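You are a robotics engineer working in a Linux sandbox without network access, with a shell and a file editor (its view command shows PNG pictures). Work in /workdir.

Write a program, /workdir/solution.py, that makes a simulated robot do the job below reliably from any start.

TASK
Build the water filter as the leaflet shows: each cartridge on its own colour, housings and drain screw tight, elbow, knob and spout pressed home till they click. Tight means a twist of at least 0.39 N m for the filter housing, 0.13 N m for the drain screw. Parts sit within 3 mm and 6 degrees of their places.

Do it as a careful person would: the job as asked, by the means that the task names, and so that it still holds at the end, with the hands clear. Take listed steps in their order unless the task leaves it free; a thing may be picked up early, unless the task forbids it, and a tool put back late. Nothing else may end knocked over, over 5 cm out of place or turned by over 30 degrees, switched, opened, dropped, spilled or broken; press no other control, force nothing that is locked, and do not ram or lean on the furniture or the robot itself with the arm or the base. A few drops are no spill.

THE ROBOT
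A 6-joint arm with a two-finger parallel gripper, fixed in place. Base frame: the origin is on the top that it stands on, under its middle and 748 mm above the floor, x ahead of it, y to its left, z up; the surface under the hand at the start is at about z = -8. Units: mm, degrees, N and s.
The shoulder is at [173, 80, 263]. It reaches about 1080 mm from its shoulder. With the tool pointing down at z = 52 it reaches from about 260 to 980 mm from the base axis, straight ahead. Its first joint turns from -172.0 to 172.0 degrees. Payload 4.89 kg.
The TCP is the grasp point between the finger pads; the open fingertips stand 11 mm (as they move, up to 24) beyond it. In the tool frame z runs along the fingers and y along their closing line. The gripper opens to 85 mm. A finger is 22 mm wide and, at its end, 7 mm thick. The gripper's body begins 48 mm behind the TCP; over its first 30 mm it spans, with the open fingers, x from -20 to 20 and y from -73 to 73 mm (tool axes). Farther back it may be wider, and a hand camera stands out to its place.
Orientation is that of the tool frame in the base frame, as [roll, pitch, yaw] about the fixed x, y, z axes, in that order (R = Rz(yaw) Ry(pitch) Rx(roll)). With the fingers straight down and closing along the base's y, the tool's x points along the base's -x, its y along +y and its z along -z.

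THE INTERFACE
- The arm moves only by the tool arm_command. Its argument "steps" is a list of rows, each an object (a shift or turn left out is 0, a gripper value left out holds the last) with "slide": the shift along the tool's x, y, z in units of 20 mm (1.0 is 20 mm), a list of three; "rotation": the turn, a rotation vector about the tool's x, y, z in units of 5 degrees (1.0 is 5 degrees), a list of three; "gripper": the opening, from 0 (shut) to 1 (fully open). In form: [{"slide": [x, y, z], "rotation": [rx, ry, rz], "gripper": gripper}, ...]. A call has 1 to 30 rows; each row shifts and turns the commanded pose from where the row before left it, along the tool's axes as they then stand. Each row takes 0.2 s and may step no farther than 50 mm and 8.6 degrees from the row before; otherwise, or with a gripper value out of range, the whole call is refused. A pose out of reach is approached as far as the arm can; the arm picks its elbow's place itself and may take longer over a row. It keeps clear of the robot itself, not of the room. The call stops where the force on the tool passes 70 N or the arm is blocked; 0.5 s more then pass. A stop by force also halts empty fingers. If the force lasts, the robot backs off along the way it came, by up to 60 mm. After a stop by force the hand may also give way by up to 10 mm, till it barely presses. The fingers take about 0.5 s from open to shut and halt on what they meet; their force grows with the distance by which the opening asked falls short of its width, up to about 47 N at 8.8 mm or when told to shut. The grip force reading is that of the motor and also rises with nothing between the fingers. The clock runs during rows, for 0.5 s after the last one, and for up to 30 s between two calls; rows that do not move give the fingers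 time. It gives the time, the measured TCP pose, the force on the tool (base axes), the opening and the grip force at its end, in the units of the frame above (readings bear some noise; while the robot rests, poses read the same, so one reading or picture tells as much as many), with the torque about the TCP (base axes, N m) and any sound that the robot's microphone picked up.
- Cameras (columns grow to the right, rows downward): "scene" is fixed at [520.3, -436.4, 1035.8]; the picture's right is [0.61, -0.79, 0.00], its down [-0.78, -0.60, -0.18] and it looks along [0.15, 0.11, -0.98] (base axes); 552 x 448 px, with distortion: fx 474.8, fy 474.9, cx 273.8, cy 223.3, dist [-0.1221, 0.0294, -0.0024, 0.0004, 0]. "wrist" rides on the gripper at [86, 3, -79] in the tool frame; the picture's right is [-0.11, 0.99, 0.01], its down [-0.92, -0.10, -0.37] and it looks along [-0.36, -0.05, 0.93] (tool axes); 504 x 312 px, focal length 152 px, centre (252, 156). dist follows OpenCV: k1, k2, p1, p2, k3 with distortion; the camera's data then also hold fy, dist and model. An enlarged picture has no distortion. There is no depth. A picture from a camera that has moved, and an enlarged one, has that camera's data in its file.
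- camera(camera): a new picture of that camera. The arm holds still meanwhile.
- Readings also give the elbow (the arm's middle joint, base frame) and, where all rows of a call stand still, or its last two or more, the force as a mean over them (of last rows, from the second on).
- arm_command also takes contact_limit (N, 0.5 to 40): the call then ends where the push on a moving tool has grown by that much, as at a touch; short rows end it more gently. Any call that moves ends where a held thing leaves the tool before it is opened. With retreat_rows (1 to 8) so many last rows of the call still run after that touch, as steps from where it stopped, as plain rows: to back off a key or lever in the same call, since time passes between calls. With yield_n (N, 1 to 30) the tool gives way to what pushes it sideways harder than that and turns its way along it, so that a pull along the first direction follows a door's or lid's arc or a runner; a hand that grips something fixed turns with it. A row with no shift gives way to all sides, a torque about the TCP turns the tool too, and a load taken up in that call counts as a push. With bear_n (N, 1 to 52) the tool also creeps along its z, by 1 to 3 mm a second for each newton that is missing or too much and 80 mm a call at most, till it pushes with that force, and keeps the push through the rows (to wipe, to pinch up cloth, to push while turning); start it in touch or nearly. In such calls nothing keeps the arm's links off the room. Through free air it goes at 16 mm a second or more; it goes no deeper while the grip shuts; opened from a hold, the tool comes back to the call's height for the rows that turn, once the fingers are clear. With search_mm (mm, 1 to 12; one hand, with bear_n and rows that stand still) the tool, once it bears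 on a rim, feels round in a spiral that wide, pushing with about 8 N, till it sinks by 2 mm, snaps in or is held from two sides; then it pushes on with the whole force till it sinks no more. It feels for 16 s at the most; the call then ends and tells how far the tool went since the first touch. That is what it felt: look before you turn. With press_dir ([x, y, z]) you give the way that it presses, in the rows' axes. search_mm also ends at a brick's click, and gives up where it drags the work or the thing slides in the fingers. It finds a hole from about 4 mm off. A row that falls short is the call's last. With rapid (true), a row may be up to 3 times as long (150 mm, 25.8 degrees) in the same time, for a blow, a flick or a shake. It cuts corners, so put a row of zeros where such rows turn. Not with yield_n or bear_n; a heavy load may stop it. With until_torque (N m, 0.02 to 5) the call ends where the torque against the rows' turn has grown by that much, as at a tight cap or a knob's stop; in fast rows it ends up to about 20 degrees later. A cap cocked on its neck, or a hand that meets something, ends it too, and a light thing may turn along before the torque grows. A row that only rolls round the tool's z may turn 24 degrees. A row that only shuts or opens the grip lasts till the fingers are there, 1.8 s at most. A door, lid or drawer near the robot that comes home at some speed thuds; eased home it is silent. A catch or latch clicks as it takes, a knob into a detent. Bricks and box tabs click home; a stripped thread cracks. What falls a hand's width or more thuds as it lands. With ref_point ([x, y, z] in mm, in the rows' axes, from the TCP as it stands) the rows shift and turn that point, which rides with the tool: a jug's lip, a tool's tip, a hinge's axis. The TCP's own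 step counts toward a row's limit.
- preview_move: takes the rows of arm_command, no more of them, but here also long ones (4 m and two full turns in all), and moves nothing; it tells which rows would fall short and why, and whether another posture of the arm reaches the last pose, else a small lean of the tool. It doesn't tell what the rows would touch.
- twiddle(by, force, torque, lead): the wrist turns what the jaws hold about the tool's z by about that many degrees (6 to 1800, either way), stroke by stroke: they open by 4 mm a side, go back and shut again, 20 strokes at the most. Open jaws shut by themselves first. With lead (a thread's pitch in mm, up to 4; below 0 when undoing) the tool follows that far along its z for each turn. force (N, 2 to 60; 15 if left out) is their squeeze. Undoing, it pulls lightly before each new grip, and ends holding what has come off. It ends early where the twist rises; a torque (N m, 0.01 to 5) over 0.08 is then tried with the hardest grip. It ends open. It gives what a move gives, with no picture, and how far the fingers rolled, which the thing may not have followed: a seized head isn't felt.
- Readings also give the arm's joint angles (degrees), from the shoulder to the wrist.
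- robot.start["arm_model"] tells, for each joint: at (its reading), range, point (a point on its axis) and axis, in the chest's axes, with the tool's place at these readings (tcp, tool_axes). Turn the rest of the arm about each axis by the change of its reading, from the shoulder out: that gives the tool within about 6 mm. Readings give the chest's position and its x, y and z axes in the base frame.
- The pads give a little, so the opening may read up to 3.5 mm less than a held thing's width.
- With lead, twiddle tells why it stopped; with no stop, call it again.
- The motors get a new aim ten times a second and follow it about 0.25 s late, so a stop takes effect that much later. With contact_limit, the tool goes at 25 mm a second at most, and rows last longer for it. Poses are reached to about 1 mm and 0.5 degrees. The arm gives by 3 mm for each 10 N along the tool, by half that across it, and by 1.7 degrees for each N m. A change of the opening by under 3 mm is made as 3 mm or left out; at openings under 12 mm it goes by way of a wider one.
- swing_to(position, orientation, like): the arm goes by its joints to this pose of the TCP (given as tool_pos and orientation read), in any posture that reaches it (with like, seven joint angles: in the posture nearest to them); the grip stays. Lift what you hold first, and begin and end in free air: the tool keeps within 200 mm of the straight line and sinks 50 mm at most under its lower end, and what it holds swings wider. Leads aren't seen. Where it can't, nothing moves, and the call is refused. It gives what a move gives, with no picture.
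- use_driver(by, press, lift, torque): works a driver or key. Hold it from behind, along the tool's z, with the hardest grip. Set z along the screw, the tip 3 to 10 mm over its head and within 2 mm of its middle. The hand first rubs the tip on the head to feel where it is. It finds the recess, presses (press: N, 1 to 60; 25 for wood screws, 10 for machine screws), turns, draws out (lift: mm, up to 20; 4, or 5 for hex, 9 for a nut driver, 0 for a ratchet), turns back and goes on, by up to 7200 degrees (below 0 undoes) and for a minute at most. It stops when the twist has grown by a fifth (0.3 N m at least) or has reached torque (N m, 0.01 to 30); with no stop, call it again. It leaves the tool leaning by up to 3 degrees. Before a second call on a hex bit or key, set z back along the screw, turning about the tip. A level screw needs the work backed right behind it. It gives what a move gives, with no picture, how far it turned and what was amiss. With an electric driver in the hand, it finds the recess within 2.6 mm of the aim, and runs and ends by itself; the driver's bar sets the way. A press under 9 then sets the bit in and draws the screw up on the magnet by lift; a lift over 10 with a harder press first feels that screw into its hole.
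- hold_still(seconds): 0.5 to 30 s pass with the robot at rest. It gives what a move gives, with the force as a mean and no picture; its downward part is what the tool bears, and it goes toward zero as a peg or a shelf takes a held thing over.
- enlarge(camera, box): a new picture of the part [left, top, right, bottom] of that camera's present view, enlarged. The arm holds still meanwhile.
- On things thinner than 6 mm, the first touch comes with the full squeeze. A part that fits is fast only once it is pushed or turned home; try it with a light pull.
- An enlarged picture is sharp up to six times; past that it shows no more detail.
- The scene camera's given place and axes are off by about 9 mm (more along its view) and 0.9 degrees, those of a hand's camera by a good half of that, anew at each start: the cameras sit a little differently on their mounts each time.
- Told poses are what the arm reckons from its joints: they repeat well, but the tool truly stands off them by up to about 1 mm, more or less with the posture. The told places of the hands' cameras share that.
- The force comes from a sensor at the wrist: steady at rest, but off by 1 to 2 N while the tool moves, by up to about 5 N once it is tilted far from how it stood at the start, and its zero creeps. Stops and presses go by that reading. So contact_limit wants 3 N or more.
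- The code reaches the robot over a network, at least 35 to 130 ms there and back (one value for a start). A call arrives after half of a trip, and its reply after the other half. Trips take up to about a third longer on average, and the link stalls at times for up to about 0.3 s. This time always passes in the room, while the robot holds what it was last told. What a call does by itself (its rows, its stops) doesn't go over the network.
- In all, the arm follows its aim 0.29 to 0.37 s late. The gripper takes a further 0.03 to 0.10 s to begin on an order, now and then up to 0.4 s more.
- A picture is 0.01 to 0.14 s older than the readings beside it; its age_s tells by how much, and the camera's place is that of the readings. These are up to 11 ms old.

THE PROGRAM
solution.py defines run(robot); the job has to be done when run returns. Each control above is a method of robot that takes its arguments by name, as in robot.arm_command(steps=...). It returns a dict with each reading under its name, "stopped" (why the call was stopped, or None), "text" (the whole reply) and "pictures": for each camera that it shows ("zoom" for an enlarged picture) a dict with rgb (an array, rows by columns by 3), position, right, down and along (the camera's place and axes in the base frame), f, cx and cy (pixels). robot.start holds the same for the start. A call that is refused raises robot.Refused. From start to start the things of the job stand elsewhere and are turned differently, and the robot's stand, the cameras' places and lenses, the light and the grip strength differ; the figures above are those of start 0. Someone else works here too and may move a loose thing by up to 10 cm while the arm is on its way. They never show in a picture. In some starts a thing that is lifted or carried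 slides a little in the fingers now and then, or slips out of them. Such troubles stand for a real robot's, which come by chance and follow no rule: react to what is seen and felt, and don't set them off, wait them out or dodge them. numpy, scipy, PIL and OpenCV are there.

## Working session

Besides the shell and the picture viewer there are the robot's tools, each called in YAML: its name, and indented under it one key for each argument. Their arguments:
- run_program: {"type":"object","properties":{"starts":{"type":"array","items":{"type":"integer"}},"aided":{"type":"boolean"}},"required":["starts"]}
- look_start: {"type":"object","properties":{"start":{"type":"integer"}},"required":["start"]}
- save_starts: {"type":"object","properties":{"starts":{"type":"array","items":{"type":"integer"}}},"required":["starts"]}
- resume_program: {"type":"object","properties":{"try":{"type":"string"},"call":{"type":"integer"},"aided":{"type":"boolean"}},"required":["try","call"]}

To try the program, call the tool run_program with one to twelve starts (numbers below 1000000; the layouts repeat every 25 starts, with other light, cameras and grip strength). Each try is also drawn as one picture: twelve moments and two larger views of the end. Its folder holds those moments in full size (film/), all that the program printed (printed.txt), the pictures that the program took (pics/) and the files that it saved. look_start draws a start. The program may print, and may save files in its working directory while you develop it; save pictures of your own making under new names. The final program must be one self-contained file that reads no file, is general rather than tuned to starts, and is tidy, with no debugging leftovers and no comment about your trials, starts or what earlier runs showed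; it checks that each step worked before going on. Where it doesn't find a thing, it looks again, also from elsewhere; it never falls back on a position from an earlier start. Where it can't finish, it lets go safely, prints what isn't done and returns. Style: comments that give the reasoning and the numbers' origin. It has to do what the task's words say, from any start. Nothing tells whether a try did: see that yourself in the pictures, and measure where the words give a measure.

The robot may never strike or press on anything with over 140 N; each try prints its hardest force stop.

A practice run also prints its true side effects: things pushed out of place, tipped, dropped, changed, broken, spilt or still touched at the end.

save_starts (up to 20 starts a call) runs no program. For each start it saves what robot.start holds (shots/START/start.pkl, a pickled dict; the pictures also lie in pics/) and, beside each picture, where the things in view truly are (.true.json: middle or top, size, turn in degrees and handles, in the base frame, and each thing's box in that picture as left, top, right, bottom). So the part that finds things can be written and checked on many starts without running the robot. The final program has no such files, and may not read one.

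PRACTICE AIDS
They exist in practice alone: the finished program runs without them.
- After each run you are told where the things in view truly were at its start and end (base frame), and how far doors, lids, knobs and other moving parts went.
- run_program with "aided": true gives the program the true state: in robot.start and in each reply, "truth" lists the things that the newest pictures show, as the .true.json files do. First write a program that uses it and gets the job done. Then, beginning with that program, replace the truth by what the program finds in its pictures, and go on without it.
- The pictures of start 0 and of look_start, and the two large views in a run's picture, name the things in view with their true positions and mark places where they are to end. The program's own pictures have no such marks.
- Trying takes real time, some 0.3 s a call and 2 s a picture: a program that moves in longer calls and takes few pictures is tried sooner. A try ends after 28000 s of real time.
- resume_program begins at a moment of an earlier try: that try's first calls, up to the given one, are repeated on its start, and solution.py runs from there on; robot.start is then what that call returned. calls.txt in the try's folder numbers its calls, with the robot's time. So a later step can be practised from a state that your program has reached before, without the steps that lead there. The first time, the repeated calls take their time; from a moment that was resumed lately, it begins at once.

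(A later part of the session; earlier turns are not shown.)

```bash
cd /workdir && ls && wc -l src/*.py && cat build.py
```

```text
build.py
ed.py
exp
last.sh
montage.py
pics
runs
shots
sol.py
solution.py
src
start0
tmp
   254 src/a_geometry.py
   214 src/b_arm.py
    97 src/c_parts.py
   388 src/d_vision.py
   211 src/e_search.py
   189 src/f_bench.py
   313 src/g_plan.py
   233 src/h_scout.py
   455 src/i_job.py
  2354 total
import sys,glob
src=''.join(open(f).read() for f in sorted(glob.glob('/workdir/src/*.py')))
for f in sys.argv[1:]: src+='\n'+(open(f).read() if f.endswith('.py') else f)+'\n'
open('/workdir/solution.py','w').write(src.rstrip()+'\n')
open('/workdir/sol.py','w').write(''.join(open(f).read() for f in sorted(glob.glob('/workdir/src/*.py'))))
compile(src,'solution.py','exec')
```

```bash
cd /workdir && cat src/a_geometry.py src/b_arm.py
```

```text
import collections
import functools
import heapq
import itertools
import operator

import cv2
import numpy as np
from scipy import ndimage
from scipy.spatial.distance import cdist
from scipy.spatial.transform import Rotation

# --------------------------------------------------------------------------------------------------
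# Geometry. Lengths are in mm and angles in degrees throughout.
# --------------------------------------------------------------------------------------------------

EX, EY, UP = np.eye(3)


def unit(v):
    v = np.asarray(v, float)
    return v / np.maximum(np.linalg.norm(v, axis=-1, keepdims=True), 1e-9)


def dot(a, b):
    return np.einsum('...i,...i', a, b)


def cross(a, b):
    """As np.cross, which is slow for single vectors."""
    return np.array([a[1] * b[2] - a[2] * b[1], a[2] * b[0] - a[0] * b[2], a[0] * b[1] - a[1] * b[0]])


def dist(a, b):
    return float(np.linalg.norm(np.subtract(a, b)))


def turn(vector):
    """The rotation matrix of a rotation vector."""
    return cv2.Rodrigues(np.radians(np.asarray(vector, float)))[0]


def turn_vector(matrix):
    return np.degrees(Rotation.from_matrix(matrix).as_rotvec())


def level(angle):
    """The level unit vector with that heading."""
    return np.array([np.cos(np.radians(angle)), np.sin(np.radians(angle)), 0.0])


def spokes(count):
    return np.array([level(360 * k / count) for k in range(count)])


def heading(v):
    return float(np.degrees(np.arctan2(v[1], v[0])))


def wrap(angle):
    return (angle + 180.0) % 360.0 - 180.0


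def angle_between(a, b):
    return float(np.degrees(np.arccos(np.clip(unit(a) @ unit(b), -1, 1))))


def swing_onto(a, b):
    """The least rotation that takes direction a to direction b."""
    return turn(unit(cross(a, b)) * angle_between(a, b))


def across(axis):
    """Two unit vectors square to the axis and to each other."""
    u = unit(cross(axis, EX if abs(axis[0]) < 0.9 else EY))
    return u, cross(axis, u)


class Pose:
    """A frame: its origin p, and its axes as the columns of R."""

    def __init__(self, p=(0, 0, 0), R=np.eye(3)):
        self.p, self.R = np.array(p, float), np.array(R, float)
        self.x, self.y, self.z = self.R.T

    def __matmul__(self, other):
        if isinstance(other, Pose):
            return Pose(self @ other.p, self.R @ other.R)
        return np.asarray(other) @ self.R.T + self.p

    def inverse(self):
        return Pose(-self.R.T @ self.p, self.R.T)

    def local(self, points):
        return (np.asarray(points) - self.p) @ self.R

    def shifted(self, by):
        return Pose(self.p + by, self.R)

    def turned(self, matrix, about=None):
        about = self.p if about is None else about
        return Pose(about + matrix @ (self.p - about), matrix @ self.R)

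    def toward(self, other, share):
        return Pose(self.p + share * (other.p - self.p),
                    self.R @ turn(share * turn_vector(self.R.T @ other.R)))

    def angle_to(self, other):
        return float(np.degrees(np.arccos(np.clip((np.sum(self.R * other.R) - 1) / 2, -1, 1))))


# Sight lines that graze a solid by less than this pass it, so that it doesn't hide its own outline.
GRAZE = 0.15


class Rod:
    """A cylinder or cone from a to b (points, or heights on the z axis), perhaps with a bore.

    rims tells which of its ends show as a line in a picture; a clear rod hides nothing; lobes is
    the share by which the radius swells and shrinks, eight times round; a domed rod is round at b.
    """

    def __init__(self, a, b, radius, end_radius=None, bore=0.0, rims=(0, 1), clear=False, lobes=0.0, domed=False):
        self.a, self.b = (v * UP if np.isscalar(v) else np.array(v, float) for v in (a, b))
        self.radii = np.array([radius, radius if end_radius is None else end_radius], float)
        self.bore, self.rims, self.clear, self.lobes, self.domed = bore, rims, clear, lobes, domed
        self.length, self.axis = dist(self.a, self.b), unit(self.b - self.a)
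        self.middle = (self.a + self.b) / 2
        self.reach = float(np.hypot(self.length / 2, self.radii.max()))

    def placed(self, pose, scale=1.0):
        return Rod(pose @ (self.a * scale), pose @ (self.b * scale), *self.radii * scale,
                   self.bore * scale, self.rims, self.clear, self.lobes, self.domed)

    def distance(self, points):
        """How far the points are from the solid; below zero inside it."""
        d = points - self.a
        t = d @ self.axis
        r = np.sqrt(np.maximum(dot(d, d) - t * t, 0))
        radial = r - self.radii[0] - np.diff(self.radii) * np.clip(t / self.length, 0, 1)
        if self.bore:
            radial = np.maximum(radial, self.bore - r)
        axial = np.abs(t - self.length / 2) - self.length / 2
        return (np.hypot(np.maximum(radial, 0), np.maximum(axial, 0))
                + np.minimum(np.maximum(radial, axial), 0))

    def hides(self, points, eye):
        """Which points it hides: their sight lines run between its ends, mantle and bore."""
        if self.clear:
            return np.zeros(len(points), bool)
        start, ray = points - self.a, eye - points
        height, climb = start @ self.axis, ray @ self.axis + 1e-9
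        ends = (np.array([[GRAZE], [self.length - GRAZE]]) - height) / climb
        start, ray = start - np.outer(height, self.axis), ray - np.outer(climb, self.axis)
        speed = dot(ray, ray) + 1e-9
        nearest = -dot(start, ray) / speed
        miss = dot(start, start) - nearest ** 2 * speed
        outer, inner = (np.sqrt(np.maximum(radius ** 2 - miss, 0) / speed)
                        for radius in (self.radii.min() - GRAZE, self.bore and self.bore + GRAZE))
        enter = np.maximum(np.maximum(ends.min(axis=0), nearest - outer), 0)
        leave = np.minimum(np.minimum(ends.max(axis=0), nearest + outer), 1)
        return (enter < leave) & ((enter < nearest - inner) | (leave > nearest + inner))

    def circle(self, share, radius, spacing):
        """Points round the axis at that share of the length, and their tangents."""
        u, v = across(self.axis)
        angles = np.linspace(0, 2 * np.pi, max(6, int(2 * np.pi * radius / spacing)), endpoint=False)
        angles = angles[:, None]
        out, along = np.cos(angles) * u + np.sin(angles) * v, np.cos(angles) * v - np.sin(angles) * u
        return (self.a + share * (self.b - self.a) + radius * (1 - self.lobes * np.cos(8 * angles)) * out,
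                along + 8 * self.lobes * np.sin(8 * angles) * out)

    def lines(self, eye, spacing):
        """Points and tangents of its rims and of its two flanks as seen from the eye."""
        for end in self.rims:
            for radius in filter(None, (self.radii[end], self.bore)):
                yield self.circle(end, radius, spacing)
        if self.domed:
            yield Rod(self.b, eye, 0).circle(0, self.radii[1], spacing)
        height = (eye - self.a) @ self.axis
        aside = eye - self.a - height * self.axis
        slope = (self.radii[1] - self.radii[0]) / self.length
        cosine = (self.radii[0] + slope * height) / max(np.linalg.norm(aside), 1e-6)
        # A foreshortened flank gets fewer points, so that it counts as much as it shows.
        count = round(self.length * np.linalg.norm(aside) / dist(eye, self.a) / spacing)
        if abs(cosine) < 1 and count:
            shares = (np.arange(count)[:, None] + 0.5) / count
            for sine in np.sqrt(1 - cosine ** 2) * np.array([-1, 1]):
                out = cosine * unit(aside) + sine * cross(self.axis, unit(aside))
                first, last = self.a + self.radii[0] * out, self.b + self.radii[1] * out
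                yield first + shares * (last - first), np.tile(unit(last - first), (count, 1))

    def skin(self, spacing):
        """Points spread over its mantle and its end faces."""
        shares = np.linspace(0, 1, int(self.length / spacing) + 2)
        rings = [(share, np.interp(share, (0, 1), self.radii)) for share in shares]
        rings += [(end, radius) for end in self.rims
                  for radius in np.arange(self.radii[end] - spacing, self.bore, -spacing)]
        return np.concatenate([self.circle(*ring, spacing)[0] for ring in rings])


class Box:
    """A box between two corners that are given in a frame."""

    def __init__(self, low, high, pose=Pose()):
        self.pose = Pose(pose @ (np.add(low, high) / 2), pose.R)
        self.half = np.abs(np.subtract(high, low)) / 2
        self.middle, self.reach = self.pose.p, float(np.linalg.norm(self.half))

    def placed(self, pose, scale=1.0):
        return Box(-self.half * scale, self.half * scale, pose @ Pose(self.middle * scale, self.pose.R))

    def distance(self, points):
        d = np.abs(self.pose.local(points)) - self.half
        return np.linalg.norm(np.maximum(d, 0), axis=-1) + np.minimum(d.max(axis=-1), 0)

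    def hides(self, points, eye):
        start = self.pose.local(points)
        faces = (np.array([-1, 1])[:, None, None] * (self.half - GRAZE) - start) / (
            self.pose.local(eye) - start + 1e-9)
        return np.maximum(faces.min(axis=0).max(axis=1), 0) < np.minimum(faces.max(axis=0).min(axis=1), 1)


def hidden(points, eye, solids):
    """Which of the points lie behind one of the solids."""
    covered = np.zeros(len(points), bool)
    if len(points):
        rays = unit(points - eye)
        for solid in solids:
            toward = solid.middle - eye
            if toward @ toward - max((rays @ toward).max(), 0) ** 2 < solid.reach ** 2:
                covered |= solid.hides(points, eye)
    return covered


class Shape:
    """A part's solid, made of rods, in the part's own frame."""

    def __init__(self, rods, scale=1.0):
        self.rods = [rod.placed(Pose(), scale) for rod in rods]
        self.skin = np.concatenate([rod.skin(6.0) for rod in self.rods])
        self.middle = (self.skin.min(axis=0) + self.skin.max(axis=0)) / 2
        self.reach = float(np.linalg.norm(self.skin - self.middle, axis=1).max())
        self.longest = np.eye(3)[np.ptp(self.skin, axis=0).argmax()]

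    def outline(self, pose, eye, spacing):
        """Points and tangents of the lines that it shows to the eye when it stands at the pose."""
        eye = pose.local(eye)
        lines = [line for rod in self.rods for line in rod.lines(eye, spacing)]
        points, tangents = (np.concatenate(column) for column in zip(*lines))
        seen = ~hidden(points, eye, self.rods)
        return pose @ points[seen], tangents[seen] @ pose.R.T


# --------------------------------------------------------------------------------------------------
# The arm: kinematics, its bulk, and moves along a list of poses.
# --------------------------------------------------------------------------------------------------

FULL_OPENING = 85.0
PAD_LENGTH, PAD_WIDTH = 37.0, 22.0


class Trouble(Exception):
    """A step didn't work out; the caller looks again and tries anew."""


class Blocked(Trouble):
    """The hand met something where there was thought to be room."""


def tool_axes(azimuth, tilt=0.0):
    """Jaws level, the camera toward azimuth; a tilt above 0 points the fingers that way too."""
    x = level(azimuth)
    return np.column_stack([x, cross(-UP, x), -UP]) @ turn(EY * tilt)


def tip_length(opening):
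    """How far the fingertips stand beyond the TCP: 11 mm open and 24 shut, on links of 57 mm."""
    return float(np.sqrt(57.0 ** 2 - (opening / 2 - 5.5) ** 2) - 32.7)


def beads(a, b, radius, spacing=None):
    """A row of spheres (x, y, z, radius) from a to b."""
    count = int(dist(a, b) / (spacing or radius)) + 2
    return np.c_[np.linspace(a, b, count), np.full(count, radius)]


def carried(pose, spheres):
    return np.column_stack([pose @ spheres[:, :3], spheres[:, 3]])


class Kinematics:
    """Closed-form kinematics of the elbow-up posture that the arm starts in."""

    def __init__(self, start):
        model = start['arm_model']
        points, side = np.array(model['point']), np.array(model['axis'][1])
        self.origin = points[0] + start['chest position']
        self.upper, self.fore = dist(points[0], points[3]), dist(points[3], points[4])
        self.shoulder_offset, self.fore_offset, self.offset = (points[[1, 4, 5]] - points[0]) @ side
        to_tcp = np.array(model['tcp']) - points[5]
        self.link, self.hand = (abs(to_tcp @ model['axis'][joint]) for joint in (5, 6))
        # The third of the seven listed joints is a dummy. The limits keep the arm off its stops
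        # and off its singular postures: the straight elbow and the aligned wrist.
        self.low, self.high = np.delete(np.array(model['range']), 2, axis=0).T + [[4], [-4]]
        self.low[2], self.low[4], self.high[4] = 10.0, 18.0, 162.0

    def joints(self, pose):
        """The joint angles for a pose of the TCP, or None where it is out of reach."""
        centre = pose.p - self.hand * pose.z - self.origin
        radius = np.hypot(*centre[:2])
        if radius < 1.2 * self.offset:
            return None
        q1 = heading(centre) - np.degrees(np.arcsin(self.offset / radius))
        out, side = level(q1), level(q1 + 90)
        pitch = np.arctan2(-pose.z @ out, -pose.z[2])
        link = np.cos(pitch) * out - np.sin(pitch) * UP
        u, z = (centre - self.link * link) @ np.c_[out, UP]
        cosine = (u * u + z * z - self.upper ** 2 - self.fore ** 2) / (2 * self.upper * self.fore)
        if abs(cosine) > 1:
            return None
        q3 = np.arccos(cosine)
        q2 = np.arctan2(u, z) - np.arctan2(self.fore * np.sin(q3), self.upper + self.fore * cosine)
        q5 = np.arccos(np.clip(pose.z @ side, -1, 1))
        q6 = np.arctan2(pose.y @ link, -pose.x @ link)
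        q = np.r_[q1, np.degrees([q2, q3, q2 + q3 - pitch, q5, q6])]
        return q if np.all((q >= self.low) & (q <= self.high)) else None

    def chain(self, q):
        """The elbow, the three points of the wrist, and the pose of the TCP."""
        out, side = level(q[0]), level(q[0] + 90)
        a, b, pitch = np.radians([q[1], q[1] + q[2], q[1] + q[2] - q[3]])
        elbow = self.origin + self.fore_offset * side + self.upper * (np.sin(a) * out + np.cos(a) * UP)
        first = elbow + self.fore * (np.sin(b) * out + np.cos(b) * UP)
        second = first + (self.offset - self.fore_offset) * side
        link = np.cos(pitch) * out - np.sin(pitch) * UP
        third = second + self.link * link
        z = turn(-link * q[4]) @ side
        R = np.column_stack([-link, cross(link, z), z]) @ turn(UP * q[5])
        return (elbow, first, second, third), Pose(third + self.hand * z, R)

    def bulk(self, q):
        """Forearm and wrist as spheres, and upper arm and forearm as rods for the hand to avoid."""
        (elbow, first, second, third), pose = self.chain(q)
        side = level(q[0] + 90)
        # Each wrist housing juts out behind its joint.
        spheres = [beads(elbow, first, 48), beads(first - 20 * side, second, 48, 30),
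                   beads(second - 25 * unit(third - second), third, 48, 30),
                   beads(third - 25 * pose.z, third, 48, 30)]
        upper = self.origin + self.shoulder_offset * side, elbow + (self.shoulder_offset - self.fore_offset) * side
        return np.concatenate(spheres), [Rod(*upper, 65), Rod(elbow, first, 50)]


@functools.lru_cache
def hand_spheres(opening, lens):
    """The hand as spheres in the tool frame, as measured in pictures of it from two sides."""
    half, tip = opening / 2, tip_length(opening)
    finger = [beads((x, half + 3.5, tip - 3.5), (x, half + 3.5, tip - 36), 3.8, 5) for x in (-7.5, 0, 7.5)]
    finger += [beads((0, half + 8, tip - 13), (0, half + 8, tip - 40), 7)]
    for x in (-7, 7):
        finger += [beads((x, half + 9, tip - 47), (x, half + 26, tip - 50), 8.5),
                   beads((x, half + 26, tip - 50), (x, 58 + opening / 10, -68 - opening / 4), 8.5),
                   beads((1.6 * x, half + 9, tip - 47), (1.6 * x, 13, -80), 8)]
    finger = np.concatenate(finger)
    camera = lens.p - 16 * lens.z
    return np.concatenate([
        finger, finger * (1, -1, 1, 1),
        beads((0, -12, -70), (0, 12, -70), 22, 12), beads((0, -24, -88), (0, 24, -88), 23, 16),
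        beads((0, 0, -128), (0, 0, -220), 42, 20), beads((-38, 0, -102), (-38, 0, -110), 26),
        beads(camera - 5 * lens.x, camera + 5 * lens.x, 22), beads(camera, (38, 0, -122), 14)])


def row_between(here, there):
    """The row of a command that leads from one pose to the other."""
    return {'slide': (here.local(there.p) / 20).round(6).tolist(),
            'rotation': (turn_vector(here.R.T @ there.R) / 5).round(6).tolist()}


class Arm:
    """Moves the robot and keeps its latest readings."""

    def __init__(self, robot):
        self.robot = robot
        self.kinematics = Kinematics(robot.start)
        self.heard, self.zero = '', 0.0
        self.note(robot.start)
        # Rows add up from the commanded pose, which under load is not the measured one.
        self.aim = self.pose

    def note(self, reply):
        self.pose = Pose(reply['tool_pos'],
                         Rotation.from_euler('xyz', reply['orientation'], degrees=True).as_matrix())
        self.q = np.delete(np.array(reply['joint angles'], float), 2)
        self.force = np.array(reply['contact_force'], float)
        self.torque = np.array(reply['wrist_torque'], float)
        self.opening, self.squeeze = reply['grip_width'], reply['grasp_force']
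        self.stopped = reply['stopped'] or 'out of reach' in reply['text'] and 'the arm fell short'
        self.heard += str(reply.get('heard', ''))

    def command(self, rows, **options):
        self.note(self.robot.arm_command(steps=rows, **options))

    def can_reach(self, pose):
        """Folded up or turned far round, the arm may meet the robot's body; the robot is asked about that."""
        q = self.kinematics.joints(pose)
        if q is None or abs(q[0]) < 95 and q[2] < 139:
            return q is not None
        way = [self.kinematics.chain(joints)[1] for joints in np.linspace(self.q, q, 13)]
        return 'fall short' not in self.robot.preview_move(steps=list(map(row_between, way, way[1:])))['text']

    def unloaded(self):
        """In free air the tool is where it was told to be."""
        self.aim = self.pose

    def trim(self):
        """In free air, before a touch: have the next move make up for the arm's miss, as far as that repeats."""
        self.aim = self.aim.toward(self.pose, 0.6)
        # The force reads off by up to 5 N, according to how the tool is tilted.
        self.zero = float(np.clip(self.force[2], -6, 6))

    def follow(self, goals, step=40.0, swing=7.0, **options):
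        """Go straight from pose to pose, by at most step and swing a row. False if stopped.

        A number among the poses sets the opening.
        """
        rows, way = [], [self.aim]
        for goal in goals:
            start = way[-1]
            if not isinstance(goal, Pose):
                rows.append({'gripper': float(np.clip(goal / FULL_OPENING, 0, 1))})
                way.append(start)
                continue
            count = max(1, int(np.ceil(max(dist(start.p, goal.p) / step, start.angle_to(goal) / swing) - 1e-3)))
            for k in range(count):
                way.append(start.toward(goal, (k + 1) / count))
                rows.append(row_between(*way[-2:]))
        for first in range(0, len(rows), 30):
            leg = way[first:first + 31]
            self.command(rows[first:first + 30], **options)
            self.aim = leg[-1]
            if self.stopped:
                # A stop leaves the commanded pose on the path, as far along as the tool got.
                fine = [a.toward(b, share) for a, b in zip(leg, leg[1:]) for share in np.linspace(0, 1, 21)]
                self.aim = min(fine, key=lambda at: dist(at.p, self.pose.p) + at.angle_to(self.pose))
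                return False
        return True

    def shift(self, by, **options):
        return self.follow([self.aim.shifted(by)], **options)

    def screwing(self, angle, advance=0.0):
        """Poses that roll the tool on by that angle, and advance it along its z."""
        shares = np.linspace(0, 1, 2 + int(abs(angle) / 120))[1:]
        return [self.aim @ Pose(share * advance * UP, turn(share * angle * UP)) for share in shares]

    def grip(self, opening):
        self.follow([opening, self.aim])

    def rest(self):
        """Stand still for a moment: only then do force and torque read true."""
        self.command([{}, {}])

    def bear(self, force):
        """Press straight down. Giving way to the sides keeps the arm's flexing from dragging the base."""
        self.command([{}] * 4, bear_n=min(max(force + self.zero, 1), 52), press_dir=(-self.pose.R[2]).tolist(), yield_n=2)
        self.unloaded()
```

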